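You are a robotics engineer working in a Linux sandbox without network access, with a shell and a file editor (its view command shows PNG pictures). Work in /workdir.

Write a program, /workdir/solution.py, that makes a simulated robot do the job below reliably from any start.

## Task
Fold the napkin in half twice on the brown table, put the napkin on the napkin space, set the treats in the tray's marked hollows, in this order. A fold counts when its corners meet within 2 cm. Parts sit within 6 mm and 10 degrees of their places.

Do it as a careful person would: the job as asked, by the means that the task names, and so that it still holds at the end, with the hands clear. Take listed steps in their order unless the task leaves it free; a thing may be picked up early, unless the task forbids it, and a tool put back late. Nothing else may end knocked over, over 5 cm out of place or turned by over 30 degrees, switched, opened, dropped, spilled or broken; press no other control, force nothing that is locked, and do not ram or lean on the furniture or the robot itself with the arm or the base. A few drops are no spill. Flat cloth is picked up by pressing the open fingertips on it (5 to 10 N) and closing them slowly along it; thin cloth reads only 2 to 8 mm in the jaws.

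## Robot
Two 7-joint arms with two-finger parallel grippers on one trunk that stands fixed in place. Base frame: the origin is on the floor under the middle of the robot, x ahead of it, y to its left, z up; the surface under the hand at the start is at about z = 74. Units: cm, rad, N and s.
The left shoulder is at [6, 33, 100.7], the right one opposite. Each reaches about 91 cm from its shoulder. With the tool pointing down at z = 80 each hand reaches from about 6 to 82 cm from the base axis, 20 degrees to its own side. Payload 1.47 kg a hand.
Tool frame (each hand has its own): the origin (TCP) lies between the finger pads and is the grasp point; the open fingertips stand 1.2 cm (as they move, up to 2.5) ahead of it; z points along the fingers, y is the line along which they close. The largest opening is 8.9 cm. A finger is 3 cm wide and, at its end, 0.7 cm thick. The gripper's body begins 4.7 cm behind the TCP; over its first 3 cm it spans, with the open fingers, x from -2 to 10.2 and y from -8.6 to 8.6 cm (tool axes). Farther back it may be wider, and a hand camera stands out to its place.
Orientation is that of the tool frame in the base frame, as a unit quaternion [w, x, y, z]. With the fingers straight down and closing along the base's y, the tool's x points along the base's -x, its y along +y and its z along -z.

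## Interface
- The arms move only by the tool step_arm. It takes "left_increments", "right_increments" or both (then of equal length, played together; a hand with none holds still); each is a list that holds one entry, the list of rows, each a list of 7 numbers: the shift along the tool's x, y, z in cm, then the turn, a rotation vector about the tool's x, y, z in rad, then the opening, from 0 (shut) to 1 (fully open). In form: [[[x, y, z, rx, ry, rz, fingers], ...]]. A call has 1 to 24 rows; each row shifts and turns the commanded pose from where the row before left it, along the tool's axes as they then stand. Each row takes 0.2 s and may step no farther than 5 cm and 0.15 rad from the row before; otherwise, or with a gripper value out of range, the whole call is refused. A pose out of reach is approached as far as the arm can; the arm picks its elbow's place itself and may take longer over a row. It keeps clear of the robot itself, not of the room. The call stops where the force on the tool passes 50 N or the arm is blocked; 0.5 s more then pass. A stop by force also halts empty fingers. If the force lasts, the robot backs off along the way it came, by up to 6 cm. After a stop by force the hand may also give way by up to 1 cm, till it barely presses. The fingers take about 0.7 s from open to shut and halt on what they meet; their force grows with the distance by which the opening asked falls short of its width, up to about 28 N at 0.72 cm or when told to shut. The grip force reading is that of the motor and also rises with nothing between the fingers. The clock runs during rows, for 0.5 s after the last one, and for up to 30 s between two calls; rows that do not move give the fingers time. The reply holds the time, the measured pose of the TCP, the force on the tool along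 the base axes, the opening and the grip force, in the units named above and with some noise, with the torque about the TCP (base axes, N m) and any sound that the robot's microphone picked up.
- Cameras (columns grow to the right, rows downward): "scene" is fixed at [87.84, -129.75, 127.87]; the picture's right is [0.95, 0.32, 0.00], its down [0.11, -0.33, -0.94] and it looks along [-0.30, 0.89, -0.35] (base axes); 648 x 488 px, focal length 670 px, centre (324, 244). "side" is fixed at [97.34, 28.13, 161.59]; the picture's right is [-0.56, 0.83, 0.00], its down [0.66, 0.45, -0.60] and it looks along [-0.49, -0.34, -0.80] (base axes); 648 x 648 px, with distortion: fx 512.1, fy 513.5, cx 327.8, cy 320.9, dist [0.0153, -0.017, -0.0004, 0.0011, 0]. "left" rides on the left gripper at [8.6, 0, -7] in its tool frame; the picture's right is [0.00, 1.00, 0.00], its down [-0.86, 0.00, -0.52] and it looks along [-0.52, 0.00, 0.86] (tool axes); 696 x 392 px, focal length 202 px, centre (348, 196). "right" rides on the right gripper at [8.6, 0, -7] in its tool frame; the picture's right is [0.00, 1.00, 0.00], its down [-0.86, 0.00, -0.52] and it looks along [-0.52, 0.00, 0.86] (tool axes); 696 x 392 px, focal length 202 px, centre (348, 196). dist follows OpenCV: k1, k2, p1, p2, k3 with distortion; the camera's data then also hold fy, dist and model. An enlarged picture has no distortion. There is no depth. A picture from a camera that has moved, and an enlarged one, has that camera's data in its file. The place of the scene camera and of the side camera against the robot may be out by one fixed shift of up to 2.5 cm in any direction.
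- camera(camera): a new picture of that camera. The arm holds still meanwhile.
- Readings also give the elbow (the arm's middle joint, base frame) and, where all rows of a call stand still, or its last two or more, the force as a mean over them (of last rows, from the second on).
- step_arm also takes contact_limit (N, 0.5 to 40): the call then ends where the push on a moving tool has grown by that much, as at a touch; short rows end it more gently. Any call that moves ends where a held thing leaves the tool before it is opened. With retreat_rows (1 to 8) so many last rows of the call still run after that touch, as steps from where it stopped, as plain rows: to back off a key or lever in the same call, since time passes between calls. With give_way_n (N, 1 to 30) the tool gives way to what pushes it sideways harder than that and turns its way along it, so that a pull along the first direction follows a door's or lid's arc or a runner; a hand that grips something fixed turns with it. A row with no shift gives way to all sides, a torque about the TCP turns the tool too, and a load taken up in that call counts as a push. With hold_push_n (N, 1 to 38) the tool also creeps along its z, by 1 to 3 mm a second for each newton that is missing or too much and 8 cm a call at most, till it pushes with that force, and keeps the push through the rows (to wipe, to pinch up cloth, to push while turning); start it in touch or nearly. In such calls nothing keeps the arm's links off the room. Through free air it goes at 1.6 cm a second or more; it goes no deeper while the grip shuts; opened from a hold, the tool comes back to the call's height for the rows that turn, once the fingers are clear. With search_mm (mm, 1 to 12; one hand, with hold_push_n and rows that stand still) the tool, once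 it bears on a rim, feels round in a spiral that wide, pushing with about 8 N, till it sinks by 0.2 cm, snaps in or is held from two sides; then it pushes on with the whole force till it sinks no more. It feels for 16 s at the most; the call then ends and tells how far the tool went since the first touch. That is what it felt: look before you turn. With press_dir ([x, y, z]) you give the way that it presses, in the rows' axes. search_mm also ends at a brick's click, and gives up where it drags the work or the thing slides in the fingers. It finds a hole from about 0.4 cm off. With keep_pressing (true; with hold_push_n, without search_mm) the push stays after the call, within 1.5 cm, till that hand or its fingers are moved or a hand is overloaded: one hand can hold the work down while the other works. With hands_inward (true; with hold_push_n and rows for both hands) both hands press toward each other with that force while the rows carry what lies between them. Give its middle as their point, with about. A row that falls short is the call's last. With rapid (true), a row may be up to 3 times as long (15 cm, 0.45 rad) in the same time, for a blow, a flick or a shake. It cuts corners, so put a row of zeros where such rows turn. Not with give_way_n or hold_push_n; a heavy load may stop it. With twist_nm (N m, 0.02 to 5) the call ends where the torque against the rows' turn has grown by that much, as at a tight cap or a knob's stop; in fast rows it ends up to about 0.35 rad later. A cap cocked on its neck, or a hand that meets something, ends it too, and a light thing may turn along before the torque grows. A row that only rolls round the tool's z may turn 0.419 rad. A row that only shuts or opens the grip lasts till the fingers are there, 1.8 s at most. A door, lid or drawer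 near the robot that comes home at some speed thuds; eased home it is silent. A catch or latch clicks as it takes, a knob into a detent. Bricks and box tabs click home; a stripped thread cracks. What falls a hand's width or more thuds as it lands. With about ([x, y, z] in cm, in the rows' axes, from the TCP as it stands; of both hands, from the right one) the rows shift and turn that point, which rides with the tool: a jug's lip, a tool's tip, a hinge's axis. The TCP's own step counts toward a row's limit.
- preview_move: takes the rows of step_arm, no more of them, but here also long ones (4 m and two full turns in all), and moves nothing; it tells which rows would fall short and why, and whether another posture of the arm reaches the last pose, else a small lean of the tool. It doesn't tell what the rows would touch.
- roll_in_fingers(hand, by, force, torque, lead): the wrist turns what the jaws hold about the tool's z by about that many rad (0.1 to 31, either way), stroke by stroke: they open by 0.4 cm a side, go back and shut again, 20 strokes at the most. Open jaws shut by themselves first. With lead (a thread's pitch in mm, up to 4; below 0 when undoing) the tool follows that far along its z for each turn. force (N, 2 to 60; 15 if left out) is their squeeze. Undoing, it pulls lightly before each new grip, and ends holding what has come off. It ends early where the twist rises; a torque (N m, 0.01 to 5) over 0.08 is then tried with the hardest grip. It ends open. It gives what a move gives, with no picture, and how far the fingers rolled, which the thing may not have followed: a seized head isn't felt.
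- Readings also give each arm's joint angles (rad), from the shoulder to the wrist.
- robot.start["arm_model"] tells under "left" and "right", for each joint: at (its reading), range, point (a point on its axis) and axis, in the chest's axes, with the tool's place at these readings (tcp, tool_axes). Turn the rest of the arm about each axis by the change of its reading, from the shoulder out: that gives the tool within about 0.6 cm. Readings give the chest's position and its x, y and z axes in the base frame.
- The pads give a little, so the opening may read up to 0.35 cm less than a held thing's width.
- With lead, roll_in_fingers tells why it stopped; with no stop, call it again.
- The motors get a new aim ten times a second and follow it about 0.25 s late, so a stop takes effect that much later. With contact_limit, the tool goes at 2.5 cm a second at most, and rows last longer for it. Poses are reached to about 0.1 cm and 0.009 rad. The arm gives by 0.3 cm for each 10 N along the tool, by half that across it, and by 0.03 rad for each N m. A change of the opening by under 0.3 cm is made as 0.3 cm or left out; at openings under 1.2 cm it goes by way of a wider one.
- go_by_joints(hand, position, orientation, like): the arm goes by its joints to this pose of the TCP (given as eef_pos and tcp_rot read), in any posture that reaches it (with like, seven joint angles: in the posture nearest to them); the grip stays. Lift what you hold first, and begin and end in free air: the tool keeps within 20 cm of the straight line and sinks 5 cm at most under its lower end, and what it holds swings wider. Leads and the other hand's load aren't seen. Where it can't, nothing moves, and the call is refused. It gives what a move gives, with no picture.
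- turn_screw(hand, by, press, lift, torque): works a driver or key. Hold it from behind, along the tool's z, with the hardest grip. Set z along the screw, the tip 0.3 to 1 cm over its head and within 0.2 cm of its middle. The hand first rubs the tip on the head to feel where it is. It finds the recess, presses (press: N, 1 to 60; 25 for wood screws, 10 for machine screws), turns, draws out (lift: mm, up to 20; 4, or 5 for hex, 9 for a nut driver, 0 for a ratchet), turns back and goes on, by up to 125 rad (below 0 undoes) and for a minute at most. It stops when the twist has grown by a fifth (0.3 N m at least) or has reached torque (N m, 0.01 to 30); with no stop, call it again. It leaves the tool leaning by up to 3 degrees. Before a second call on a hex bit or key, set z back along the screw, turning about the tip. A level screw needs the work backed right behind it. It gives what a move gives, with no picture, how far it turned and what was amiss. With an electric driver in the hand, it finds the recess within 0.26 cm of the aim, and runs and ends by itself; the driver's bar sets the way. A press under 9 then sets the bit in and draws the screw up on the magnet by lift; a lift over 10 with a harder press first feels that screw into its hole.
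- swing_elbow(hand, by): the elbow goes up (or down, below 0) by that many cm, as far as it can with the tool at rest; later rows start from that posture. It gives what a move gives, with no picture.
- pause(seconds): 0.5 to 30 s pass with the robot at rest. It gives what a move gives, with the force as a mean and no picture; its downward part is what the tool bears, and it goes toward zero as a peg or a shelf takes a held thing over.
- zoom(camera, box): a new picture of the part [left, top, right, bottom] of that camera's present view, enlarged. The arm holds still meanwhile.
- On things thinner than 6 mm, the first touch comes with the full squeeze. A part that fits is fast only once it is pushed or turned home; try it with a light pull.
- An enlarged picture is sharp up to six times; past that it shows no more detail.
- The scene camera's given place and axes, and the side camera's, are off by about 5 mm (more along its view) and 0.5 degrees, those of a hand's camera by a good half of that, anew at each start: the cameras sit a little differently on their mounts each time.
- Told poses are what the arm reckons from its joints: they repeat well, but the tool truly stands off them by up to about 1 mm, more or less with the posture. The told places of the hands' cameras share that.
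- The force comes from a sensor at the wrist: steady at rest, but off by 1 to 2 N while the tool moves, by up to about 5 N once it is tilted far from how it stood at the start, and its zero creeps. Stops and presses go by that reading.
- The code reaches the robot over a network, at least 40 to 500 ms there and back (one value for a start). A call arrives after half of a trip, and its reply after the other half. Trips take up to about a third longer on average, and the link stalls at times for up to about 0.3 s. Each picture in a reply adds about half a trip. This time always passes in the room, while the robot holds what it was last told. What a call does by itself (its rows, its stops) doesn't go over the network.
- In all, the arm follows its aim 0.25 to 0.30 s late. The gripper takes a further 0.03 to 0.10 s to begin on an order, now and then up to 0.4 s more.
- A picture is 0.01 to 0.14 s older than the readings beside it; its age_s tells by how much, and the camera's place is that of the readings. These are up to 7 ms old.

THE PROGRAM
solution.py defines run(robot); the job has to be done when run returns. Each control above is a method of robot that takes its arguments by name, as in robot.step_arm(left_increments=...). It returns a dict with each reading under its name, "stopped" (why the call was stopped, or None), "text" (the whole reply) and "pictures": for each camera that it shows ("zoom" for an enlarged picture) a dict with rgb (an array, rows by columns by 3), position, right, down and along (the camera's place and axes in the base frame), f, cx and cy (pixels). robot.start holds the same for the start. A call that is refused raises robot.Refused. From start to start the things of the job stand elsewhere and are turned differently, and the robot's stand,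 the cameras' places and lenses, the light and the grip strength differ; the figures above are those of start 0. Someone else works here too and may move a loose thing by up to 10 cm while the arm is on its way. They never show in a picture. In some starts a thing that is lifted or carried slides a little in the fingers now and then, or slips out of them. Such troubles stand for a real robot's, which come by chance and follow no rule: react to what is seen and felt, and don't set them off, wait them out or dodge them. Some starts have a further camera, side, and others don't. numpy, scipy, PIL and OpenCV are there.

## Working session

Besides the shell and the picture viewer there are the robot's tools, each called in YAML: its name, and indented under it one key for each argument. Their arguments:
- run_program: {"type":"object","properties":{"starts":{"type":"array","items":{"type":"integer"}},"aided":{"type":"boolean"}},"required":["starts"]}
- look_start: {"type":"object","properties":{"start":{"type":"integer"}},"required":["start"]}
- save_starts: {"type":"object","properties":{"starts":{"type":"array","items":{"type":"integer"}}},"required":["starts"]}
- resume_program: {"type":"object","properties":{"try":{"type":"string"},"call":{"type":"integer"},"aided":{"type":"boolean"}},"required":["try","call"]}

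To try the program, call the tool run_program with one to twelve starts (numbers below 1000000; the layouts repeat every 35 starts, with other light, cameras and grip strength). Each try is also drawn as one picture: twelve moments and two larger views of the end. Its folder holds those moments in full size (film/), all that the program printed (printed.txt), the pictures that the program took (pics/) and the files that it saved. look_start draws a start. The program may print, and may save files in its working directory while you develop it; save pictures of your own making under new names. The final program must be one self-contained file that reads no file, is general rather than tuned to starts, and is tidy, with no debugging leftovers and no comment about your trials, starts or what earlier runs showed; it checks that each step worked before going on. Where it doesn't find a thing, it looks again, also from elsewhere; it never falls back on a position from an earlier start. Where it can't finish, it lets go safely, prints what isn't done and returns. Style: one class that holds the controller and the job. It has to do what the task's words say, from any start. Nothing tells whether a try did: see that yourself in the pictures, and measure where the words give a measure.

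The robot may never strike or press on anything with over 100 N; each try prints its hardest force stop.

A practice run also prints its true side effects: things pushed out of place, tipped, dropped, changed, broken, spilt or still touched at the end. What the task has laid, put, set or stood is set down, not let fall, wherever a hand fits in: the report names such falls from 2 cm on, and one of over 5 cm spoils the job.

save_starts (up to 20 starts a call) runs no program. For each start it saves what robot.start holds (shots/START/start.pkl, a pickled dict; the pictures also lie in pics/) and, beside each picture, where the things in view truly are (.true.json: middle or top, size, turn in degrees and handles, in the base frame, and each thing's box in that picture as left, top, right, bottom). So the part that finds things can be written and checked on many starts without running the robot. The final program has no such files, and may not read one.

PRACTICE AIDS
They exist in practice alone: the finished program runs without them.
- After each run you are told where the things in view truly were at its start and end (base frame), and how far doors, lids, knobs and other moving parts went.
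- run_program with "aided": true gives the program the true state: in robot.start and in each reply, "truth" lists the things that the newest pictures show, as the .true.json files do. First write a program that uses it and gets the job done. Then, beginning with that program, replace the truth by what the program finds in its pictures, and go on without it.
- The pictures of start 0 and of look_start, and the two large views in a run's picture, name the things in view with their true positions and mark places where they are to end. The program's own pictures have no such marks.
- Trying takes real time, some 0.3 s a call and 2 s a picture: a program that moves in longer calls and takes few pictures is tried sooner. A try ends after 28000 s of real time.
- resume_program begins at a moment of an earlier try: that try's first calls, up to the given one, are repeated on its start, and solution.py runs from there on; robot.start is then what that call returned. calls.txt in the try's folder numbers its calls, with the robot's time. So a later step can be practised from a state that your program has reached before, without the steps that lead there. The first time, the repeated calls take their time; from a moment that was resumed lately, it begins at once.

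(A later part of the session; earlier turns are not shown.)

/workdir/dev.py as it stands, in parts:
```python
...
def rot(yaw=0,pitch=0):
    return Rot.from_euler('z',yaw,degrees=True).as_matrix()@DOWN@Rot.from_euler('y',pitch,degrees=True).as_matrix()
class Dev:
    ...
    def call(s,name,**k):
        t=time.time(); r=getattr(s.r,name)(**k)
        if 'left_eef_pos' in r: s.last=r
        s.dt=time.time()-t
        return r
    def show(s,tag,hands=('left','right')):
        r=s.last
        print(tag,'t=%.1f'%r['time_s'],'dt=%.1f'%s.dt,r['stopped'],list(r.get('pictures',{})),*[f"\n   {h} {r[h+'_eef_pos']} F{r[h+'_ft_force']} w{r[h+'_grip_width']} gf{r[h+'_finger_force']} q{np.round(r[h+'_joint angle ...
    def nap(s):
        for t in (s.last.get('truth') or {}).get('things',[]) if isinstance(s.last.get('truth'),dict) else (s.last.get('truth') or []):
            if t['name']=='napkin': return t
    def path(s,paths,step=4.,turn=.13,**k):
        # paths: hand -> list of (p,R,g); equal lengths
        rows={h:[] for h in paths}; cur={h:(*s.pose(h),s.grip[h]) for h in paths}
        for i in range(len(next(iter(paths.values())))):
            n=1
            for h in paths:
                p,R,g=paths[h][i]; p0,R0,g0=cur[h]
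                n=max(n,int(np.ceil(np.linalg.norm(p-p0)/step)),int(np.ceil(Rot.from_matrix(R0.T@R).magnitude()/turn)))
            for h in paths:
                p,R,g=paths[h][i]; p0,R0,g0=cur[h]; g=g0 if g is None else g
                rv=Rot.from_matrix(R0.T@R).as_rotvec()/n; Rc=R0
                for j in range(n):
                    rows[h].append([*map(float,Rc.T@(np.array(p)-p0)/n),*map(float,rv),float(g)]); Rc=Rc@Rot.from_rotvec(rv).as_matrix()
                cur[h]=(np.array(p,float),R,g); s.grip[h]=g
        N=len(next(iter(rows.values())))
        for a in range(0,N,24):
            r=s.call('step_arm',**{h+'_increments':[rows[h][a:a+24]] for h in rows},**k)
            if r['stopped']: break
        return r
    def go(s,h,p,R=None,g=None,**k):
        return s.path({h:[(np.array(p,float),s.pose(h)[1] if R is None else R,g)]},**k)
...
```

```bash
cd /workdir; ls -R runs/003_start9 | head -60; cat runs/003_start9/calls.txt | cut -c1-200; grep -v "^left_\|^right_\|^chest" runs/003_start9/printed.txt | cut -c1-900 | head -70
```

```text
runs/003_start9:
calls.txt
film
film.png
pics
printed.txt
solution.py

runs/003_start9/film:
00_0s.png
01_0s.png
02_5s.png
03_5s.png
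04_14s.png
05_14s.png
06_16s.png
07_16s.png
08_18s.png
09_18s.png
10_18s.png
11_18s.png

runs/003_start9/pics:
000_left.json
000_left.png
000_right.json
000_right.png
000_scene.json
000_scene.png
000_side.json
000_side.png
002_zoom.json
002_zoom.png
004_right.json
004_right.png
015_scene.json
015_scene.png
017_scene.json
017_scene.png
1 1.3 s step_arm
2 1.4 s zoom
3 2.9 s step_arm
4 2.9 s camera
5 3.1 s preview_move
6 3.2 s preview_move
7 3.3 s preview_move
8 5.5 s step_arm
9 8.0 s step_arm
10 9.7 s step_arm
11 13.5 s step_arm
12 15.8 s step_arm
13 15.8 s camera
14 18.3 s step_arm
15 18.4 s camera
/workdir/runs/003_start9 ['.link', 'solution.py', 'printed.txt', 'pics']
dict_keys(['stopped', 'text', 'time_s', 'left_eef_pos', 'left_tcp_rot', 'left_ft_force', 'left_torque', 'left_grip_width', 'left_finger_force', 'left_joint angles', 'left_elbow', 'right_eef_pos', 'right_tcp_rot', 'right_ft_force', 'right_torque', 'right_grip_width', 'right_finger_force', 'right_joint angles', 'right_elbow', 'chest position', 'chest axes', 'truth', 'pictures', 'arm_model']) [{'name': 'napkin', 'centre': [44.9, 19.4, 74.2], 'corners': [[29.0, 3.7, 74.0], [60.9, 3.6, 74.1], [60.6, 35.5, 74.0], [28.7, 34.8, 74.0]], 'top_z': 75.2, 'own_corners': [[28.7, 34.8, 74.0], [29.0, 3.7, 74.0], [60.9, 3.6, 74.1], [60.6, 35.5, 74.0]], 'lies_open': 1.0}, {'name': 'brown table', 'top': [61.0, -5.0, 74.0], 'size': [123.0, 68.0], 'yaw': -90.0}, {'name': 'napkin space', 'top': [40.6, -24.9, 74.8], 'size': [20.8, 20.8], 'yaw': -90.0}, {'name': 'wooden treat tray', 'centre': [40.6, -34.0, 74.9
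a t=1.3 dt=1.4 None [] 
   left [38.93, 3.94, 107.12] F[0.1, 0.0, 0.0] w8.89 gf0.0 q[0.57, -0.14, 0.14, 1.89, 0.02, 1.39, -2.44] 
   right [42.01, -39.94, 96.99] F[-0.1, 0.5, 0.4] w8.89 gf0.0 q[-1.2, -0.56, 0.87, 2.35, 0.45, 1.21, 2.56]
time_s: 1.3
right joints allow a turn about the tool's z of: [1.047, -6.109]
dict_keys(['stopped', 'text', 'time_s', 'left_eef_pos', 'left_tcp_rot', 'left_ft_force', 'left_torque', 'left_grip_width', 'left_finger_force', 'left_joint angles', 'left_elbow', 'right_eef_pos', 'right_tcp_rot', 'right_ft_force', 'right_torque', 'right_grip_width', 'right_finger_force', 'right_joint angles', 'right_elbow', "right joints allow a turn about the tool's z of", 'chest position', 'chest axes', 'truth', 'pictures'])
1.078834056854248 1.96 times; it has an f, cx and cy of its own {'position': array([ 33.31, -39.95, 103.95]), 'right': array([5.0e-04, 1.0e+00, 1.1e-03]), 'down': array([ 0.8581, -0.0011,  0.5135]), 'along': array([ 5.135e-01,  7.000e-04, -8.581e-01]), 'f': 395.4, 'cx': 226.5, 'cy': 384.2, 'age_s': 0.04, 'rgb': (392, 696, 3)}
b t=2.9 dt=1.7 None [] 
   left [38.94, 3.93, 107.12] F[0.1, 0.1, 0.1] w8.89 gf0.0 q[0.57, -0.14, 0.14, 1.89, 0.02, 1.39, -2.44] 
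   right [49.96, -42.09, 100.02] F[0.0, 0.0, 0.2] w8.89 gf0.1 q[-1.12, -0.54, 0.8, 2.42, 0.74, 0.8, 2.38]
1.0170578956604004 taken
0.8626611232757568 {'stopped': None, 'text': 'right hand would fall short: row 1 (row 1: joint 7 at its end (1 is at the shoulder); short by 18.0 cm and 0.0 rad; no clear posture reaches the last pose from here)', 'right hand would fall short': 'row 1 (row 1: joint 7 at its end (1 is at the shoulder); short by 18.0 cm and 0.0 rad; no clear posture reaches the last pose from here)', 'truth': [{'name': 'napkin', 'centre': [44.9, 19.4, 74.2], 'corners': [[29.0, 3.7, 74.0], [60.9, 3.6, 74.1], [60.6, 35.5, 74.0], [28.7, 34.8, 74.0]], 'top_z': 75.2, 'own_corners': [[28.7, 34.8, 74.0], [29.0, 3.7, 74.0], [60.9, 3.6, 74.1], [60.6, 35.5, 74.0]], 'lies_open': 1.0}, {'name': 'brown table', 'top': [61.0, -5.0, 74.0], 'size': [123.0, 68.0], 'yaw': -90.0}, {'name': 'napkin space', 'top': [40.6, -24.9, 74.8], 'size': [20.8, 20.8], 'yaw': -90.0}, {'name': 'wooden treat tray', 'centre': [40.6, -34.0, 74.
0.8937079906463623 {'stopped': None, 'text': 'right hand would fall short: row 1 (row 1: joint 7 at its end (1 is at the shoulder); short by 0.0 cm and 1.937 rad; another posture of the arm reaches the last pose)', 'right hand would fall short': 'row 1 (row 1: joint 7 at its end (1 is at the shoulder); short by 0.0 cm and 1.937 rad; another posture of the arm reaches the last pose)', 'truth': [{'name': 'napkin', 'centre': [44.9, 19.4, 74.2], 'corners': [[29.0, 3.7, 74.0], [60.9, 3.6, 74.1], [60.6, 35.5, 74.0], [28.7, 34.8, 74.0]], 'top_z': 75.2, 'own_corners': [[28.7, 34.8, 74.0], [29.0, 3.7, 74.0], [60.9, 3.6, 74.1], [60.6, 35.5, 74.0]], 'lies_open': 1.0}, {'name': 'brown table', 'top': [61.0, -5.0, 74.0], 'size': [123.0, 68.0], 'yaw': -90.0}, {'name': 'napkin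 space', 'top': [40.6, -24.9, 74.8], 'size': [20.8, 20.8], 'yaw': -90.0}, {'name': 'wooden treat tray', 'centre': [40.6, -34.0, 7
0.2528719902038574 {'stopped': None, 'text': 'every row is in reach', 'every row is in reach': '', 'truth': [{'name': 'napkin', 'centre': [44.9, 19.4, 74.2], 'corners': [[29.0, 3.7, 74.0], [60.9, 3.6, 74.1], [60.6, 35.5, 74.0], [28.7, 34.8, 74.0]], 'top_z': 75.2, 'own_corners': [[28.7, 34.8, 74.0], [29.0, 3.7, 74.0], [60.9, 3.6, 74.1], [60.6, 35.5, 74.0]], 'lies_open': 1.0}, {'name': 'brown table', 'top': [61.0, -5.0, 74.0], 'size': [123.0, 68.0], 'yaw': -90.0}, {'name': 'napkin space', 'top': [40.6, -24.9, 74.8], 'size': [20.8, 20.8], 'yaw': -90.0}, {'name': 'wooden treat tray', 'centre': [40.6, -34.0, 74.9], 'size': [41.3, 23.0, 1.8], 'yaw': -90.0, 'tilt': 0, 'foot_top_z': [74.0, 75.8]}, {'name': 'small milk bottle', 'centre': [58.3, -16.3, 79.2], 'size': [4.8, 4.8, 10.4], 'yaw': -78.0, 'tilt': 0, 'foot_top_z': [74.0, 84.4]}, {'name': 'mince pie', 'centre': [67.8, -21.0, 75.4], 'size':
c t=5.5 dt=2.2 None [] 
   left [44.98, 18.97, 80.02] F[0.2, 0.0, 0.4] w3.96 gf0.1 q[0.39, 0.12, -0.04, 2.45, 0.01, 0.58, -2.81] 
   right [49.99, -42.04, 100.05] F[0.2, 0.0, 0.3] w8.89 gf0.0 q[-1.12, -0.54, 0.8, 2.42, 0.74, 0.8, 2.38]
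d t=8.0 dt=7.9 stopped in row 10 (left hand): the force on the tool changed by as much as was asked; the commanded pose now lies on the row's line, as far along as the tool got [] 
   left [45.02, 18.95, 76.56] F[0.0, 0.0, 0.7] w4.0 gf0.1 q[0.38, 0.22, -0.04, 2.45, 0.01, 0.47, -2.81] 
   right [49.99, -42.04, 100.07] F[-0.1, 0.1, 0.1] w8.89 gf0.0 q[-1.12, -0.54, 0.8, 2.42, 0.74, 0.8, 2.38]
time_s: 8.0
left joints allow a turn about the tool's z of: [0.349, -6.283]
stopped in row 10 (left hand): the force on the tool changed by as much as was asked; the commanded pose now lies on the row's line, as far along as the tool got
e t=9.7 dt=6.5 None [] 
   left [45.12, 18.95, 76.53] F[-0.9, 0.3, 6.4] w4.0 gf0.7 q[0.38, 0.22, -0.04, 2.45, 0.01, 0.47, -2.81] 
   right [49.99, -42.05, 100.07] F[-0.1, 0.0, 0.1] w8.89 gf0.1 q[-1.12, -0.54, 0.8, 2.42, 0.74, 0.8, 2.38]
time_s: 9.7
left joints allow a turn about the tool's z of: [0.349, -6.283]
f t=13.5 dt=21.6 None [] 
   left [45.18, 18.97, 76.58] F[-0.2, 1.6, 6.5] w0.14 gf19.6 q[0.38, 0.22, -0.04, 2.45, 0.01, 0.48, -2.8] 
   right [49.99, -42.04, 100.07] F[0.0, 0.0, 0.0] w8.89 gf0.2 q[-1.12, -0.54, 0.8, 2.42, 0.74, 0.8, 2.38]
time_s: 13.5
left joints allow a turn about the tool's z of: [0.349, -6.283]
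g t=15.8 dt=22.2 None [] 
   left [44.88, 19.05, 83.75] F[0.2, 0.1, -0.2] w0.14 gf19.5 q[0.37, 0.02, -0.03, 2.43, -0.0, 0.69, -2.79] 
   right [49.99, -42.04, 100.07] F[-0.4, 0.1, 0.2] w8.89 gf0.0 q[-1.12, -0.54, 0.8, 2.42, 0.74, 0.8, 2.38]
{'name': 'napkin', 'centre': [44.7, 19.1, 76.6], 'corners': [[31.1, 6.3, 74.0], [59.2, 7.2, 74.1], [59.5, 31.4, 74.0], [28.6, 30.1, 74.0]], 'top_z': 82.6, 'own_corners': [[28.6, 30.1, 74.0], [31.1, 6.3, 74.0], [59.2, 7.2, 74.1], [59.5, 31.4, 74.0]], 'lies_open': 0.73}
g t=18.3 dt=21.9 None [] 
   left [45.03, 19.02, 100.0] F[0.1, 0.1, -0.2] w0.14 gf19.6 q[0.37, -0.2, -0.02, 2.16, -0.01, 1.18, -2.79] 
   right [50.0, -42.04, 100.07] F[-0.2, 0.1, 0.1] w8.89 gf0.1 q[-1.12, -0.54, 0.8, 2.42, 0.74, 0.8, 2.38]
{'name': 'napkin', 'centre': [46.1, 18.4, 88.9], 'corners': [[52.3, 10.3, 91.1], [54.3, 15.8, 85.7], [43.2, 27.8, 86.7], [39.0, 19.0, 82.1]], 'top_z': 98.9, 'own_corners': [[42.0, 14.5, 78.7], [41.1, 17.1, 78.6], [51.0, 20.2, 79.0], [52.1, 19.6, 79.0]], 'lies_open': 0.16}
```

View /workdir/runs/003_start9/film.png

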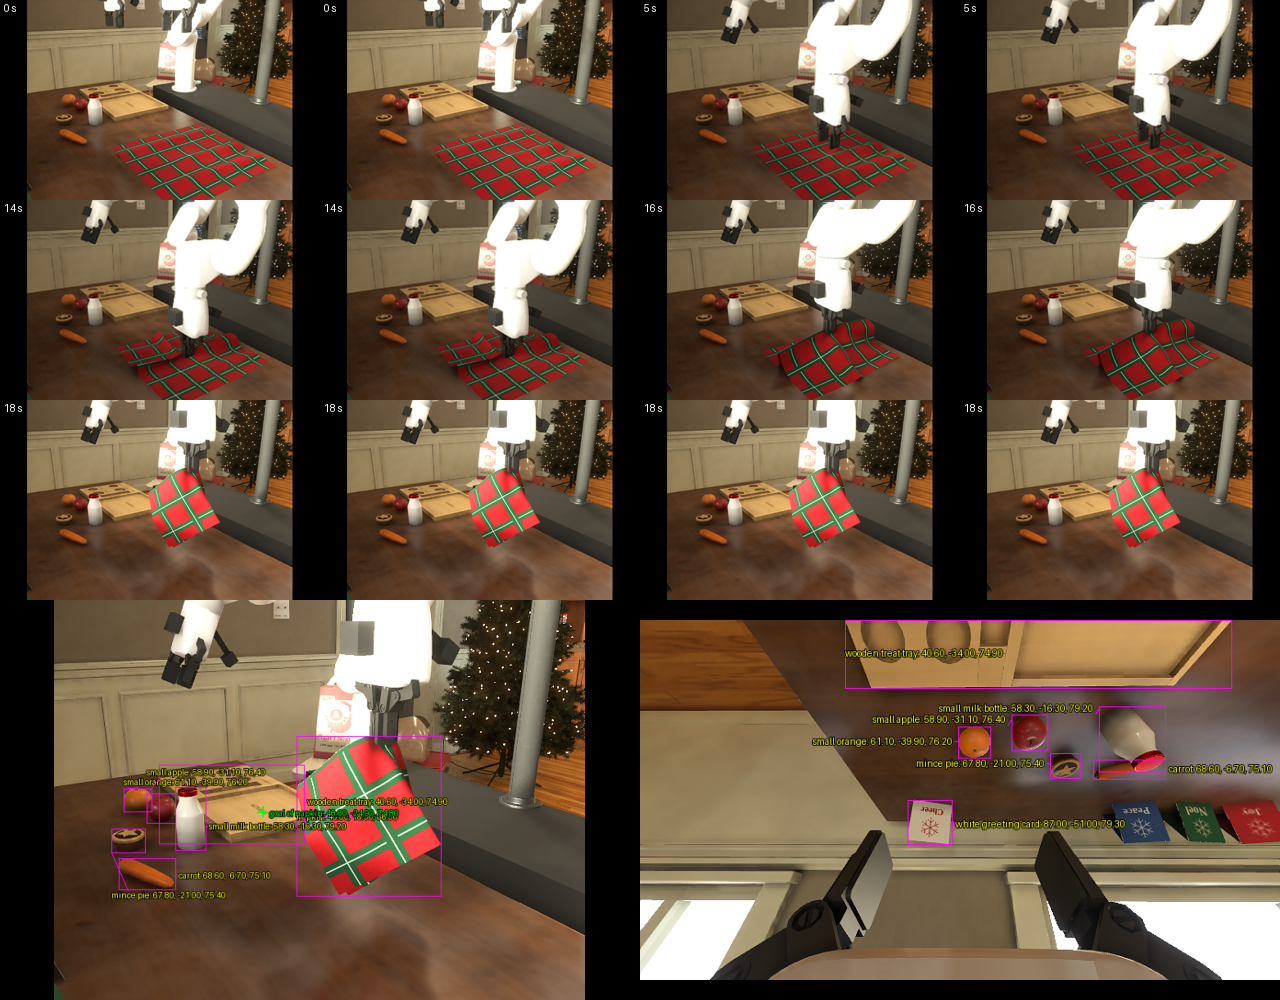

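View /workdir/runs/003_start9/pics/002_zoom.png

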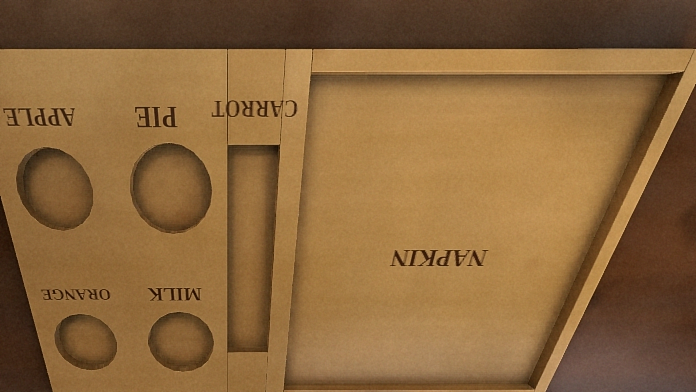

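View /workdir/runs/003_start9/film/04_14s.png

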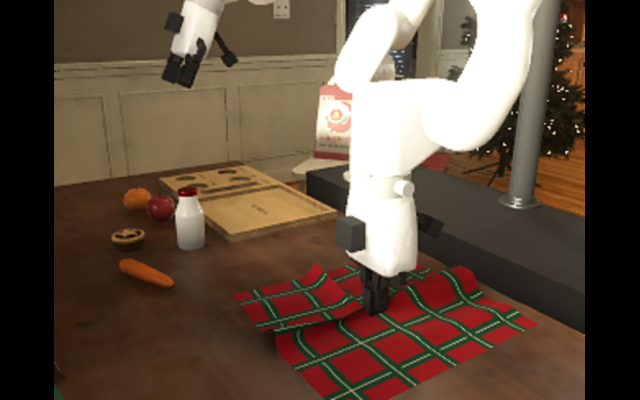

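```bash
cd /workdir; cat > kin.py <<'E'
import numpy as np
from scipy.spatial.transform import Rotation as Rot
def rodr(a,t):
    K=np.array([[0,-a[2],a[1]],[a[2],0,-a[0]],[-a[1],a[0],0]])
    return np.eye(3)+np.sin(t)*K+(1-np.cos(t))*K@K
class Arm:
    def __init__(s,m,chest):
        s.at=np.array(m['at']); s.lim=np.array(m['range']); s.pt=np.array(m['point'])+chest
        s.ax=np.array(m['axis']); s.ax/=np.linalg.norm(s.ax,axis=1)[:,None]
        s.tcp=np.array(m['tcp'])+chest; s.R=Rot.from_matrix(np.array(m['tool_axes']).T).as_matrix()
    def fk(s,q):
        R=np.eye(3); t=np.zeros(3); P=[];A=[]
        for i in range(7):
            P.append(R@s.pt[i]+t); A.append(R@s.ax[i])
            Ri=rodr(s.ax[i],q[i]-s.at[i]); t=t+R@(s.pt[i]-Ri@s.pt[i]); R=R@Ri
        return R@s.tcp+t,R@s.R,np.array(P),np.array(A)
    def ik(s,p,R,q0,rest=None,margin=.08,it=80):
        q=np.array(q0,float); lo=s.lim[:,0]+margin; hi=s.lim[:,1]-margin
        for k in range(it):
            pp,RR,P,A=s.fk(q)
            e=np.r_[(p-pp)/30,Rot.from_matrix(R@RR.T).as_rotvec()]
            J=np.vstack([np.cross(A,pp-P).T/30,A.T])
            Ji=J.T@np.linalg.inv(J@J.T+1e-3*np.eye(6))
            dq=Ji@e
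            if rest is not None and k<it//2: dq+=(np.eye(7)-Ji@J)@(rest-q)*.3
            elif np.linalg.norm(e)<1e-3: break
            q=np.clip(q+dq*min(1,.4/(np.abs(dq).max()+1e-9)),lo,hi)
        return q,np.linalg.norm(e)
E
python3 - <<'E'
import pickle,json,numpy as np,cv2
from kin import *
from dev import rot
d=pickle.load(open('shots/9/start.pkl','rb'))
for s in range(20):
    dd=pickle.load(open(f'shots/{s}/start.pkl','rb')); print(s,dd['left_joint angles'],dd['right_joint angles'])
for h,sy in(('left',33),('right',-33)):
    a=Arm(d['arm_model'][h],np.array(d['chest position']))
    print(h,np.round(a.fk(np.zeros(7))[2],1).tolist(),np.round(a.fk(np.zeros(7))[3],2).tolist(),a.fk(np.zeros(7))[:2])
    for z in (76.5,85,95):
      out=[]
      for tilt in(0,10,20,30,40,50):
        q=np.array([0,0,0,2.,0,1,0])
        for r in np.arange(40,95,.5):
            q2,e=a.ik(np.array([6+r,sy,z]),rot(180,tilt),q)
            if e>2e-3: break
            q=q2
        out.append((tilt,r,np.round(q[[1,3,5]],2).tolist()))
      print(z,out)
# tray
j=json.load(open('runs/003_start9/pics/002_zoom.json')); im=cv2.imread('runs/003_start9/pics/002_zoom.png')
u,v=np.meshgrid(np.arange(-23,23,.04),np.arange(13,-13,-.04))
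P=np.stack([40.6+v,-34-u,np.full_like(u,75.8)],-1)-j['position']
z=P@j['along']; mx=j['cx']+j['f']*(P@j['right'])/z-.5; my=j['cy']+j['f']*(P@j['down'])/z-.5
o=cv2.remap(im,mx.astype('f4'),my.astype('f4'),cv2.INTER_CUBIC); cv2.imwrite('v/tray.png',o)
E
```

```text
0 [0.637, -0.183, 0.051, 1.96, 0.01, 1.363, -2.456] [-1.237, -0.62, 0.913, 2.1, 0.48, 1.466, 2.66]
1 [0.66, -0.255, -0.01, 2.042, -0.003, 1.353, -2.491] [-1.227, -0.463, 1.009, 2.004, 0.393, 1.41, 2.808]
2 [1.068, -0.422, -0.394, 2.08, -0.159, 1.456, -2.419] [1.422, -0.483, -0.852, 2.122, -0.365, 1.367, -2.431]
3 [0.684, -0.257, -0.25, 2.166, -0.068, 1.227, -2.677] [1.381, -0.599, -0.808, 2.147, -0.424, 1.447, -2.417]
4 [0.065, 0.504, 0.618, 1.41, -0.293, 1.319, -2.445] [-0.538, -0.281, -0.442, 2.197, -0.126, 1.201, 2.224]
5 [0.737, -0.243, -0.07, 2.011, -0.017, 1.374, -2.47] [-0.133, -0.368, -0.707, 2.066, -0.241, 1.367, 2.384]
6 [0.675, -0.271, -0.257, 2.22, -0.073, 1.185, -2.686] [1.384, -0.595, -0.813, 2.155, -0.426, 1.435, -2.414]
7 [0.274, 0.072, 0.269, 1.806, -0.021, 1.269, -2.59] [1.602, -0.74, -0.941, 1.977, -0.578, 1.644, -2.377]
8 [0.668, -0.337, -0.26, 2.079, -0.087, 1.389, -2.704] [-0.852, -0.269, 0.162, 2.002, 0.044, 1.405, 2.438]
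9 [0.571, -0.136, 0.141, 1.89, 0.019, 1.388, -2.436] [-1.122, -0.668, 0.817, 2.119, 0.466, 1.524, 2.691]
10 [0.696, -0.173, -0.223, 2.14, -0.04, 1.171, -2.649] [-0.281, -0.295, -0.461, 2.157, -0.136, 1.251, 2.461]
11 [1.148, -0.314, -0.628, 2.014, -0.18, 1.386, -2.559] [1.454, -0.351, -0.906, 2.154, -0.293, 1.225, -2.461]
12 [1.311, -0.546, -0.881, 2.204, -0.426, 1.326, -2.524] [1.447, -0.398, -0.902, 2.178, -0.328, 1.236, -2.447]
13 [0.415, 0.026, 0.108, 1.782, -0.003, 1.333, -2.618] [-1.047, -0.422, 0.824, 2.025, 0.309, 1.421, 2.824]
14 [0.478, -0.026, 0.084, 1.97, 0.002, 1.197, -2.58] [1.295, -0.511, -1.121, 2.094, -0.473, 1.316, -2.782]
15 [0.518, 0.269, 0.288, 1.557, -0.079, 1.325, -2.327] [-1.319, -0.408, 0.819, 2.197, 0.311, 1.25, 2.496]
16 [0.766, -0.3, -0.124, 2.068, -0.037, 1.37, -2.484] [1.417, -0.536, -0.824, 2.087, -0.387, 1.447, -2.423]
17 [0.702, -0.161, -0.216, 2.098, -0.038, 1.203, -2.641] [1.34, -0.346, -1.11, 2.077, -0.326, 1.239, -2.777]
18 [0.698, -0.229, -0.234, 1.99, -0.054, 1.375, -2.662] [1.365, -0.604, -0.775, 2.091, -0.408, 1.513, -2.429]
19 [0.473, -0.08, 0.049, 2.047, 0.003, 1.175, -2.623] [1.318, -0.654, -1.162, 2.175, -0.621, 1.316, -2.717]
left [[6.0, 33.0, 100.7], [6.0, 33.0, 100.7], [6.0, 33.0, 130.0], [11.3, 33.0, 130.0], [3.5, 33.0, 164.3], [3.5, 33.0, 164.3], [-4.1, 33.0, 174.0]] [[0.0, 0.0, -1.0], [0.0, 1.0, 0.0], [0.0, 0.0, -1.0], [0.0, 1.0, -0.0], [0.0, 0.0, -1.0], [0.0, 1.0, 0.0], [0.0, 0.0, -1.0]] (array([ -4.07522686,  32.99881124, 188.94066733]), array([[-1.00000000e+00,  1.70121495e-05, -2.36144988e-05],
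       [-1.70115153e-05, -9.99999999e-01, -2.68523712e-05],
       [-2.36149556e-05, -2.68519695e-05,  9.99999999e-01]]))
76.5 [(0, np.float64(73.0), [1.36, 0.45, 1.33]), (10, np.float64(77.0), [1.33, 0.55, 1.09]), (20, np.float64(80.5), [1.33, 0.62, 0.84]), (30, np.float64(84.0), [1.48, 0.42, 0.71]), (40, np.float64(86.0), [1.45, 0.59, 0.4]), (50, np.float64(87.5), [1.54, 0.54, 0.19])]
85 [(0, np.float64(72.0), [1.14, 0.62, 1.39]), (10, np.float64(76.5), [1.18, 0.58, 1.2]), (20, np.float64(80.5), [1.21, 0.6, 0.99]), (30, np.float64(84.0), [1.26, 0.59, 0.76]), (40, np.float64(87.0), [1.37, 0.5, 0.58]), (50, np.float64(89.0), [1.48, 0.4, 0.39])]
95 [(0, np.float64(70.0), [1.02, 0.55, 1.58]), (10, np.float64(74.5), [1.01, 0.6, 1.35]), (20, np.float64(79.0), [1.06, 0.58, 1.15]), (30, np.float64(83.0), [1.12, 0.57, 0.93]), (40, np.float64(86.5), [1.22, 0.49, 0.74]), (50, np.float64(89.0), [1.28, 0.49, 0.5])]
right [[6.0, -33.0, 100.7], [6.0, -33.0, 100.7], [6.0, -33.0, 130.0], [11.3, -33.0, 130.0], [3.5, -33.0, 164.3], [3.5, -33.0, 164.3], [-4.1, -33.0, 174.0]] [[0.0, 0.0, 1.0], [-0.0, 1.0, 0.0], [-0.0, -0.0, 1.0], [0.0, 1.0, 0.0], [0.0, 0.0, 1.0], [0.0, 1.0, -0.0], [0.0, 0.0, 1.0]] (array([ -4.09877083, -32.99576501, 188.94050219]), array([[-9.99999983e-01, -1.61182353e-04,  9.13783754e-05],
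       [ 1.61190494e-04, -9.99999983e-01,  8.90830036e-05],
       [ 9.13640152e-05,  8.90977314e-05,  9.99999992e-01]]))
76.5 [(0, np.float64(73.0), [1.35, 0.46, 1.33]), (10, np.float64(77.0), [1.33, 0.56, 1.08]), (20, np.float64(80.5), [1.33, 0.62, 0.84]), (30, np.float64(84.0), [1.47, 0.44, 0.7]), (40, np.float64(86.0), [1.45, 0.59, 0.4]), (50, np.float64(87.5), [1.54, 0.54, 0.19])]
85 [(0, np.float64(72.0), [1.13, 0.62, 1.39]), (10, np.float64(76.5), [1.18, 0.59, 1.2]), (20, np.float64(80.5), [1.21, 0.6, 0.98]), (30, np.float64(84.0), [1.26, 0.6, 0.76]), (40, np.float64(87.0), [1.36, 0.5, 0.58]), (50, np.float64(89.0), [1.48, 0.4, 0.39])]
95 [(0, np.float64(70.0), [1.01, 0.55, 1.57]), (10, np.float64(74.5), [1.01, 0.6, 1.35]), (20, np.float64(79.0), [1.06, 0.58, 1.15]), (30, np.float64(83.0), [1.11, 0.58, 0.93]), (40, np.float64(86.5), [1.21, 0.5, 0.73]), (50, np.float64(89.0), [1.28, 0.49, 0.5])]
```

View /workdir/v/tray.png

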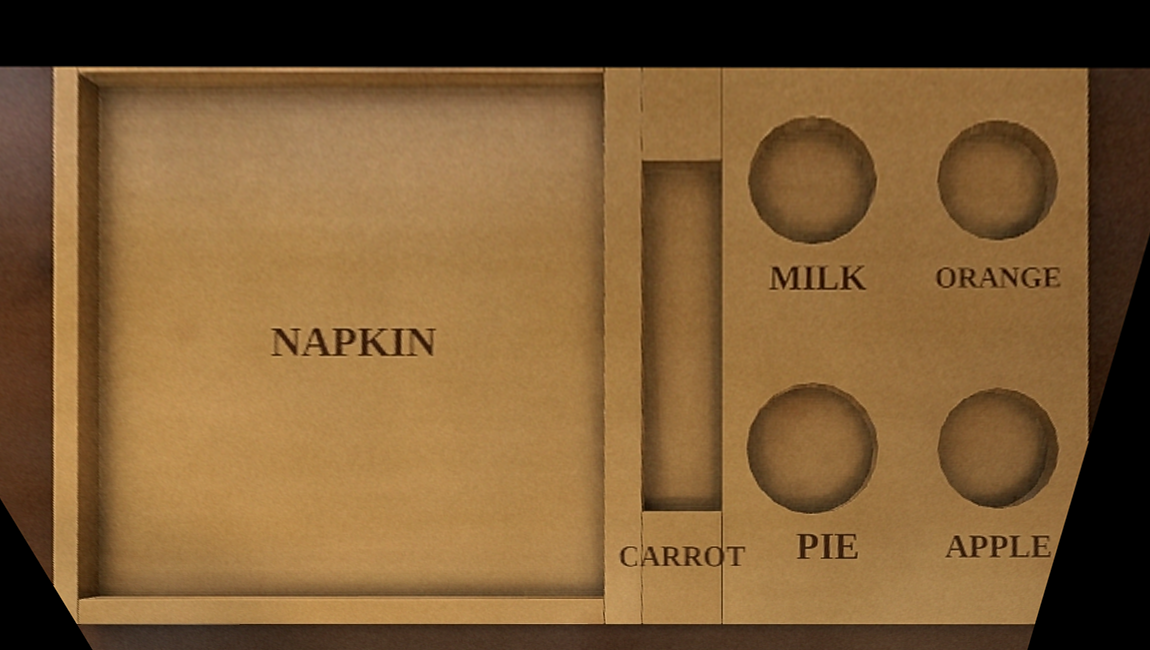

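```bash
cd /workdir; cat >> dev.py <<'E'
    def start_no(s):
        import os,re
        return int(re.search(r'start(\d+)',os.getcwd()).group(1))
    def arms(s):
        from kin import Arm
        m=s.r.start.get('arm_model') or pickle.load(open('/workdir/shots/9/start.pkl','rb'))['arm_model']
        return {h:Arm(m[h],np.array(s.r.start['chest position'])) for h in('left','right')}
    def joints(s,h,p,R):
        q,e=s.arms()[h].ik(np.array(p,float),R,[0,0,0,2,0,1,0],rest=np.array([0,0,0,2,0,1,0.]))
        x=Rot.from_matrix(R).as_quat()
        return s.call('go_by_joints',hand=h,position=[float(v) for v in p],orientation=[float(v) for v in (x[3],*x[:3])],like=q.tolist())
    def snap(s,tag,c,rad=24,cam='scene'):
        P=s.cams[cam]; H,W=P['rgb'].shape[:2]
        v=np.array(c,float)-P['position']; z=v@P['along']; u=P['cx']+P['f']*(v@P['right'])/z; w=P['cy']+P['f']*(v@P['down'])/z
        a=P['f']*rad/z; b=a*.75
        r=s.r.zoom(camera=cam,box=[int(max(0,u-a)),int(max(0,w-b)),int(min(W,u+a)),int(min(H,w+b))])
        im=cv2.resize(r['pictures']['zoom']['rgb'][...,::-1],(440,330),interpolation=cv2.INTER_AREA)
        cv2.putText(im,tag,(4,16),0,.55,(255,255,0),2); s.sheet.append(im)
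        ims=s.sheet+[im*0]*(-len(s.sheet)%4)
        cv2.imwrite('sheet.png',np.vstack([np.hstack(ims[i:i+4]) for i in range(0,len(ims),4)]))
        n=[t for t in r.get('truth',[]) if t['name']=='napkin']
        if n:
            c=np.array(n[0]['own_corners']); s.oc=c
            print(tag,'t=%.1f'%s.last['time_s'],'real %.0f'%(time.time()-s.t0),c.tolist(),'top',n[0]['top_z'],'open',n[0]['lies_open'],'ctr',n[0]['centre'])
    def setup(s):
        s.cams=pickle.load(open(s.r.start['pictures'],'rb')) if 0 else s.r.start['pictures']; s.sheet=[]; s.t0=time.time()
        if 'scene' not in s.cams: s.cams={'scene':s.r.camera(camera='scene')['pictures']['scene']}
    def pinch(s,hands,push=7,n=8):
        k={h+'_increments':[[[0,0,0,0,0,0,s.grip[h]]]*3+[[0,0,0,0,0,0,float(g)] for g in np.linspace(s.grip[h],0,n+1)[1:]]+[[0]*7]*2] for h in hands}
        s.call('step_arm',hold_push_n=push,**k)
        for h in hands: s.grip[h]=0
        s.show('pinch',hands)
E
cat > solution.py <<'E'
import sys; sys.path.insert(0,'/workdir')
from dev import *
def run(robot):
    d=Dev(robot); d.setup(); v=(d.start_no()-9)//35
    c=np.array(d.nap()['own_corners']); mid=c.mean(0); C=mid+[0,0,4]
    far=(c[2]+c[3])/2; near=(c[0]+c[1])/2
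    def arc(p0,p1,H,n=14,zend=77.2):
        out=[]
        for t in np.linspace(0,np.pi,n+1)[1:]:
            f=(1-np.cos(t))/2; f=.5*f+.5*t/np.pi
            p=p0+(p1-p0)*f; p[2]=76.6+(zend-76.6)*f+H*np.sin(t); out.append(p)
        return out
    if v in(0,1,3):
        yaw,op,ins={0:(90,3.5,2.8),1:(180,3,1.5),3:(90,4,.7)}[v]
        R=rot(yaw); p0=far-[ins,0,0]; p1=near+[ins,0,0]
        d.joints('left',[p0[0],p0[1],95],R); d.show('j')
        d.go('left',[p0[0],p0[1],77.2],R,op/8.89)
        d.pinch(['left']); d.snap('pinched',C)
        A=arc(p0,p1,9)
        for a,b in((0,5),(5,10),(10,14)):
            d.path({'left':[(p,R,None) for p in A[a:b]]},step=2); d.snap('arc%d'%b,C)
        d.path({'left':[(A[-1],R,.2),(A[-1],R,.35),(A[-1],R,.5),(A[-1]+[0,0,8],R,.5)]},step=2); d.snap('open',C)
    else:
        Rl=rot(180-45+90); Rr=rot(180+45-90)
        Rl=rot(135); Rr=rot(225)
        a0=c[3]+[-2.2,-2.2,0]; b0=c[2]+[-2.2,2.2,0]; a1=c[0]+[2.2,-2.2,0]; b1=c[1]+[2.2,2.2,0]
        d.joints('left',[a0[0],a0[1],95],Rl); d.joints('right',[b0[0],b0[1],95],Rr); d.show('j')
        d.path({'left':[([a0[0],a0[1],77.2],Rl,.34)],'right':[([b0[0],b0[1],77.2],Rr,.34)]})
        d.pinch(['left','right']); d.snap('pinched',C)
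        A=arc(a0,a1,9); B=arc(b0,b1,9)
        for a,b in((0,5),(5,10),(10,14)):
            d.path({'left':[(p,Rl,None) for p in A[a:b]],'right':[(p,Rr,None) for p in B[a:b]]},step=2); d.snap('arc%d'%b,C)
        d.path({h:[(X[-1],R,.2),(X[-1],R,.35),(X[-1],R,.5),(X[-1]+[0,0,8],R,.5)] for h,X,R in(('left',A,Rl),('right',B,Rr))},step=2); d.snap('open',C)
    d.snap('end',C,cam='side' if 'side' in d.cams else 'scene')
    c=d.oc; print('gaps',np.linalg.norm(c[0]-c[3]),np.linalg.norm(c[1]-c[2]))
E
```

```text
(no output)
```

run_program:
  starts: [9,44,79,114]
  aided: true

```text
start 9: the program ran to its end; ended at 20 s after 13 calls; force stops 0; side effects: none; picture: runs/004_start9/film.png
truly, at the start (base frame, cm): napkin middle [44.9, 19.4, 74.2], its own corners [[28.7, 34.8, 74.0], [29.0, 3.7, 74.0], [60.9, 3.6, 74.1], [60.6, 35.5, 74.0]], 100% lying open; brown table top [61.0, -5.0, 74.0], turned -90.0 degrees; napkin space top [40.6, -24.9, 74.8], turned -90.0 degrees; wooden treat tray middle [40.6, -34.0, 74.9], turned -90.0 degrees; small milk bottle middle [58.3, -16.3, 79.2], turned -78.0 degrees; mince pie middle [67.8, -21.0, 75.4], turned -178.0 degrees; small orange middle [61.1, -39.9, 76.2], turned 114.0 degrees; small apple middle [58.9, -31.1, 76.4], turned -89.0 degrees; carrot middle [68.6, -6.7, 75.1], turned 22.0 degrees
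truly, at the end (base frame, cm): napkin middle [37.5, 19.1, 74.7], its own corners [[30.1, 35.2, 74.3], [31.0, 3.2, 74.0], [41.1, 8.1, 74.4], [43.1, 26.9, 76.1]], 45% lying open; brown table top [61.0, -5.0, 74.0], turned -90.0 degrees; napkin space top [40.6, -24.9, 74.8], turned -90.0 degrees; wooden treat tray middle [40.6, -34.0, 74.9], turned -90.0 degrees; small milk bottle middle [58.3, -16.3, 79.2], turned -78.0 degrees; mince pie middle [67.8, -21.0, 75.4], turned -178.0 degrees; small orange middle [61.1, -39.9, 76.2], turned 114.0 degrees; small apple middle [58.9, -31.1, 76.4], turned -89.0 degrees; carrot middle [68.6, -6.7, 75.1], turned 22.0 degrees
j t=2.2 dt=3.5 None [] 
   left [58.02, 19.56, 95.01] F[0.1, 0.2, 0.2] w8.89 gf0.1 q[0.05, 0.24, 0.23, 1.79, -0.06, 1.11, -1.28] 
   right [42.22, -32.75, 106.52] F[-0.3, 0.0, 0.0] w8.89 gf0.0 q[-1.12, -0.67, 0.82, 2.12, 0.47, 1.52, 2.69]
pinch t=8.9 dt=33.2 None [] 
   left [58.08, 19.5, 76.56] F[-1.5, -0.1, 8.0] w0.14 gf28.1 q[0.08, 0.52, 0.18, 1.96, -0.16, 0.66, -1.21]
pinched t=8.9 real 43 [[30.7, 34.9, 74.2], [31.0, 3.4, 74.0], [62.9, 4.4, 74.0], [62.3, 34.4, 74.1]] top 75.6 open 0.95 ctr [46.6, 19.3, 74.3]
arc5 t=11.7 real 66 [[30.5, 35.2, 74.2], [31.0, 3.3, 74.0], [56.2, 10.1, 74.0], [57.5, 27.0, 74.0]] top 83.3 open 0.74 ctr [44.6, 19.3, 75.9]
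arc10 t=14.5 real 87 [[30.4, 35.1, 74.2], [31.0, 3.3, 74.0], [45.9, 10.6, 75.1], [46.2, 27.8, 74.7]] top 83.0 open 0.48 ctr [39.7, 19.3, 76.1]
arc14 t=16.9 real 113 [[30.1, 35.1, 74.2], [31.0, 3.2, 74.0], [42.0, 10.6, 77.2], [42.4, 26.7, 76.9]] top 79.3 open 0.41 ctr [37.2, 19.2, 75.0]
open t=19.5 real 137 [[30.1, 35.2, 74.3], [31.0, 3.2, 74.0], [41.1, 8.1, 74.4], [43.1, 26.9, 76.1]] top 78.2 open 0.45 ctr [37.5, 19.1, 74.7]
end t=19.5 real 140 [[30.1, 35.2, 74.3], [31.0, 3.2, 74.0], [41.1, 8.1, 74.4], [43.1, 26.9, 76.1]] top 78.2 open 0.45 ctr [37.5, 19.1, 74.7]
gaps 15.528361149844502 11.232987136109434

start 44: the program ran to its end; ended at 22 s after 13 calls; force stops 0; side effects: none; picture: runs/004_start44/film.png
truly, at the start (base frame, cm): napkin middle [44.9, 19.4, 74.2], its own corners [[28.7, 34.8, 74.0], [29.0, 3.7, 74.0], [60.9, 3.6, 74.1], [60.6, 35.5, 74.0]], 100% lying open; brown table top [61.0, -5.0, 74.0], turned -90.0 degrees; napkin space top [40.6, -24.9, 74.8], turned -90.0 degrees; wooden treat tray middle [40.6, -34.0, 74.9], turned -90.0 degrees; small milk bottle middle [58.3, -16.3, 79.2], turned -78.0 degrees; mince pie middle [67.8, -21.0, 75.4], turned -178.0 degrees; small orange middle [61.1, -39.9, 76.2], turned 114.0 degrees; small apple middle [58.9, -31.1, 76.4], turned -89.0 degrees; carrot middle [68.6, -6.7, 75.1], turned 22.0 degrees
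truly, at the end (base frame, cm): napkin middle [36.0, 19.5, 75.4], its own corners [[29.4, 35.2, 74.0], [30.5, 3.8, 74.1], [40.8, 10.4, 75.0], [39.5, 29.4, 74.5]], 40% lying open; brown table top [61.0, -5.0, 74.0], turned -90.0 degrees; napkin space top [40.6, -24.9, 74.8], turned -90.0 degrees; wooden treat tray middle [40.6, -34.0, 74.9], turned -90.0 degrees; small milk bottle middle [58.3, -16.3, 79.2], turned -78.0 degrees; mince pie middle [67.8, -21.0, 75.4], turned -178.0 degrees; small orange middle [61.1, -39.9, 76.2], turned 114.0 degrees; small apple middle [58.9, -31.1, 76.4], turned -89.0 degrees; carrot middle [68.6, -6.7, 75.1], turned 22.0 degrees
j t=4.0 dt=5.4 None [] 
   left [59.22, 19.52, 95.0] F[0.2, 0.2, -0.1] w8.88 gf0.0 q[0.2, 0.28, 0.05, 1.74, -0.02, 1.13, 0.26] 
   right [45.24, -34.26, 98.4] F[-0.1, -0.1, -0.3] w8.88 gf0.0 q[1.27, -0.68, -1.07, 2.23, -0.6, 1.33, -2.66]
pinch t=9.8 dt=26.3 None [] 
   left [59.47, 19.54, 76.53] F[-0.5, 0.3, 7.8] w0.16 gf25.1 q[0.21, 0.55, 0.04, 1.91, -0.04, 0.68, 0.27]
pinched t=9.8 real 38 [[29.8, 35.4, 74.2], [30.2, 3.4, 74.0], [62.2, 5.3, 74.1], [61.8, 33.8, 74.0]] top 76.0 open 0.98 ctr [45.7, 19.5, 74.2]
arc5 t=12.8 real 65 [[29.6, 35.3, 74.2], [30.6, 3.4, 74.0], [55.5, 5.8, 82.0], [51.7, 33.6, 82.2]] top 82.6 open 0.71 ctr [43.8, 19.6, 75.8]
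arc10 t=15.9 real 88 [[29.4, 35.3, 74.2], [30.7, 3.7, 74.0], [41.2, 8.5, 74.2], [40.8, 30.6, 74.1]] top 81.9 open 0.51 ctr [39.4, 19.4, 76.2]
arc14 t=18.6 real 113 [[29.4, 35.1, 74.2], [30.7, 3.7, 74.0], [40.9, 10.6, 75.4], [39.4, 29.3, 75.2]] top 79.4 open 0.39 ctr [35.9, 19.2, 75.6]
open t=21.5 real 141 [[29.4, 35.2, 74.0], [30.5, 3.8, 74.1], [40.8, 10.4, 75.0], [39.5, 29.4, 74.5]] top 79.2 open 0.4 ctr [36.0, 19.5, 75.4]
end t=21.5 real 145 [[29.4, 35.2, 74.0], [30.5, 3.8, 74.1], [40.8, 10.4, 75.0], [39.5, 29.4, 74.5]] top 79.2 open 0.4 ctr [36.0, 19.5, 75.4]
gaps 11.657615536635273 12.26621375975488

start 79: the program ran to its end; ended at 26 s after 14 calls; force stops 0; side effects: none; picture: runs/004_start79/film.png
truly, at the start (base frame, cm): napkin middle [44.9, 19.4, 74.2], its own corners [[28.6, 34.8, 74.0], [29.0, 3.7, 74.0], [60.9, 3.6, 74.1], [60.6, 35.6, 74.0]], 100% lying open; brown table top [61.0, -5.0, 74.0], turned -90.0 degrees; napkin space top [40.6, -24.9, 74.8], turned -90.0 degrees; wooden treat tray middle [40.7, -34.0, 74.9], turned -90.0 degrees; small milk bottle middle [58.3, -16.3, 79.2], turned -78.0 degrees; mince pie middle [67.8, -21.0, 75.4], turned -178.0 degrees; small orange middle [61.1, -39.9, 76.2], turned 114.0 degrees; small apple middle [58.9, -31.1, 76.4], turned -89.0 degrees; carrot middle [68.6, -6.7, 75.1], turned 22.0 degrees
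truly, at the end (base frame, cm): napkin middle [39.2, 23.0, 74.6], its own corners [[27.1, 34.6, 74.2], [35.2, 3.8, 74.0], [54.1, 20.2, 74.0], [32.0, 34.2, 74.5]], 52% lying open; brown table top [61.0, -5.0, 74.0], turned -90.0 degrees; napkin space top [40.6, -24.9, 74.8], turned -90.0 degrees; wooden treat tray middle [40.7, -34.0, 74.9], turned -90.0 degrees; small milk bottle middle [58.3, -16.3, 79.2], turned -78.0 degrees; mince pie middle [67.8, -21.0, 75.4], turned -178.0 degrees; small orange middle [61.1, -39.9, 76.2], turned 114.0 degrees; small apple middle [58.9, -31.1, 76.4], turned -89.0 degrees; carrot middle [68.6, -6.7, 75.1], turned 22.0 degrees
j t=6.9 dt=5.1 None [] 
   left [58.39, 33.4, 94.98] F[0.6, 0.0, -0.4] w8.88 gf0.2 q[-0.05, 0.19, 0.04, 1.86, -0.01, 1.09, -0.79] 
   right [58.72, 5.84, 94.96] F[0.2, 0.0, 0.1] w8.88 gf0.0 q[0.52, 0.7, 0.2, 1.11, -0.13, 1.35, -0.09]
pinch t=14.1 dt=32.5 None [] 
   left [58.55, 33.25, 76.61] F[-1.5, -1.7, 7.8] w0.15 gf25.9 q[-0.04, 0.48, 0.04, 2.02, -0.03, 0.63, -0.78] 
   right [58.75, 6.08, 76.53] F[-0.7, 1.9, 6.7] w0.0 gf21.4 q[0.51, 0.88, 0.18, 1.34, -0.17, 0.93, -0.06]
pinched t=14.1 real 50 [[31.7, 34.8, 74.0], [32.8, 3.4, 74.0], [59.2, 5.8, 74.0], [59.7, 34.3, 74.0]] top 75.5 open 0.87 ctr [47.6, 19.7, 74.2]
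arc5 t=16.8 real 74 [[30.4, 34.9, 74.2], [34.0, 3.2, 74.0], [61.3, 11.0, 74.0], [50.6, 34.4, 81.8]] top 83.4 open 0.74 ctr [45.8, 20.9, 75.5]
arc10 t=19.6 real 97 [[27.8, 34.7, 74.2], [35.2, 3.6, 74.0], [57.9, 18.8, 74.0], [38.5, 33.9, 81.3]] top 82.9 open 0.6 ctr [41.9, 22.6, 75.6]
arc14 t=22.0 real 120 [[27.1, 34.6, 74.2], [35.2, 3.8, 74.0], [54.1, 20.3, 74.1], [31.9, 33.7, 74.5]] top 77.9 open 0.52 ctr [39.2, 23.0, 74.6]
open t=25.4 real 137 [[27.1, 34.6, 74.2], [35.2, 3.8, 74.0], [54.1, 20.2, 74.0], [32.0, 34.2, 74.5]] top 77.7 open 0.52 ctr [39.2, 23.0, 74.6]
end t=25.4 real 140 [[27.1, 34.6, 74.2], [35.2, 3.8, 74.0], [54.1, 20.2, 74.0], [32.0, 34.2, 74.5]] top 77.7 open 0.52 ctr [39.2, 23.0, 74.6]
gaps 4.9254441424099 25.023389059038344

start 114: the program ran to its end; ended at 21 s after 13 calls; force stops 0; side effects: none; picture: runs/004_start114/film.png
truly, at the start (base frame, cm): napkin middle [44.9, 19.4, 74.2], its own corners [[28.7, 34.8, 74.0], [29.0, 3.7, 74.0], [60.9, 3.6, 74.1], [60.6, 35.5, 74.0]], 100% lying open; brown table top [61.0, -5.0, 74.0], turned -90.0 degrees; napkin space top [40.6, -24.9, 74.8], turned -90.0 degrees; wooden treat tray middle [40.6, -34.0, 74.9], turned -90.0 degrees; small milk bottle middle [58.3, -16.3, 79.2], turned -78.0 degrees; mince pie middle [67.8, -21.0, 75.4], turned -178.0 degrees; small orange middle [61.1, -39.9, 76.2], turned 114.0 degrees; small apple middle [58.9, -31.1, 76.4], turned -89.0 degrees; carrot middle [68.6, -6.7, 75.1], turned 22.0 degrees
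truly, at the end (base frame, cm): napkin middle [47.2, 19.5, 74.2], its own corners [[31.3, 35.4, 74.2], [31.4, 3.5, 74.0], [63.4, 4.3, 74.1], [63.3, 34.7, 74.0]], 99% lying open; brown table top [61.0, -5.0, 74.0], turned -90.0 degrees; napkin space top [40.6, -24.9, 74.8], turned -90.0 degrees; wooden treat tray middle [40.6, -34.0, 74.9], turned -90.0 degrees; small milk bottle middle [58.3, -16.3, 79.2], turned -78.0 degrees; mince pie middle [67.8, -21.0, 75.4], turned -178.0 degrees; small orange middle [61.1, -39.9, 76.2], turned 114.0 degrees; small apple middle [58.9, -31.1, 76.4], turned -89.0 degrees; carrot middle [68.6, -6.7, 75.1], turned 22.0 degrees
j t=2.2 dt=3.1 None [] 
   left [60.11, 19.62, 94.99] F[0.0, 0.1, 0.0] w8.88 gf0.1 q[0.04, 0.31, 0.23, 1.7, -0.08, 1.14, -1.27] 
   right [48.28, -42.9, 104.54] F[0.2, 0.1, -0.1] w8.88 gf0.1 q[-1.06, -0.21, 0.75, 1.98, 0.15, 1.33, 2.78]
pinch t=8.8 dt=23.5 None [] 
   left [60.18, 19.44, 76.55] F[-2.3, -0.2, 8.1] w0.0 gf22.9 q[0.06, 0.58, 0.2, 1.87, -0.16, 0.7, -1.23]
pinched t=8.8 real 36 [[31.3, 35.4, 74.2], [31.4, 3.5, 74.0], [63.4, 4.3, 74.1], [63.3, 34.5, 74.0]] top 75.4 open 0.99 ctr [47.2, 19.5, 74.2]
arc5 t=11.7 real 46 [[31.3, 35.4, 74.2], [31.4, 3.5, 74.0], [63.4, 4.3, 74.1], [63.3, 34.7, 74.0]] top 75.3 open 0.99 ctr [47.2, 19.5, 74.2]
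arc10 t=14.6 real 51 [[31.3, 35.4, 74.2], [31.4, 3.5, 74.0], [63.4, 4.3, 74.1], [63.3, 34.7, 74.0]] top 75.3 open 0.99 ctr [47.2, 19.5, 74.2]
arc14 t=17.1 real 56 [[31.3, 35.4, 74.2], [31.4, 3.5, 74.0], [63.4, 4.3, 74.1], [63.3, 34.7, 74.0]] top 75.3 open 0.99 ctr [47.2, 19.5, 74.2]
open t=20.6 real 67 [[31.3, 35.4, 74.2], [31.4, 3.5, 74.0], [63.4, 4.3, 74.1], [63.3, 34.7, 74.0]] top 75.3 open 0.99 ctr [47.2, 19.5, 74.2]
end t=20.6 real 68 [[31.3, 35.4, 74.2], [31.4, 3.5, 74.0], [63.4, 4.3, 74.1], [63.3, 34.7, 74.0]] top 75.3 open 0.99 ctr [47.2, 19.5, 74.2]
gaps 32.00828017872875 32.01015463880173
```

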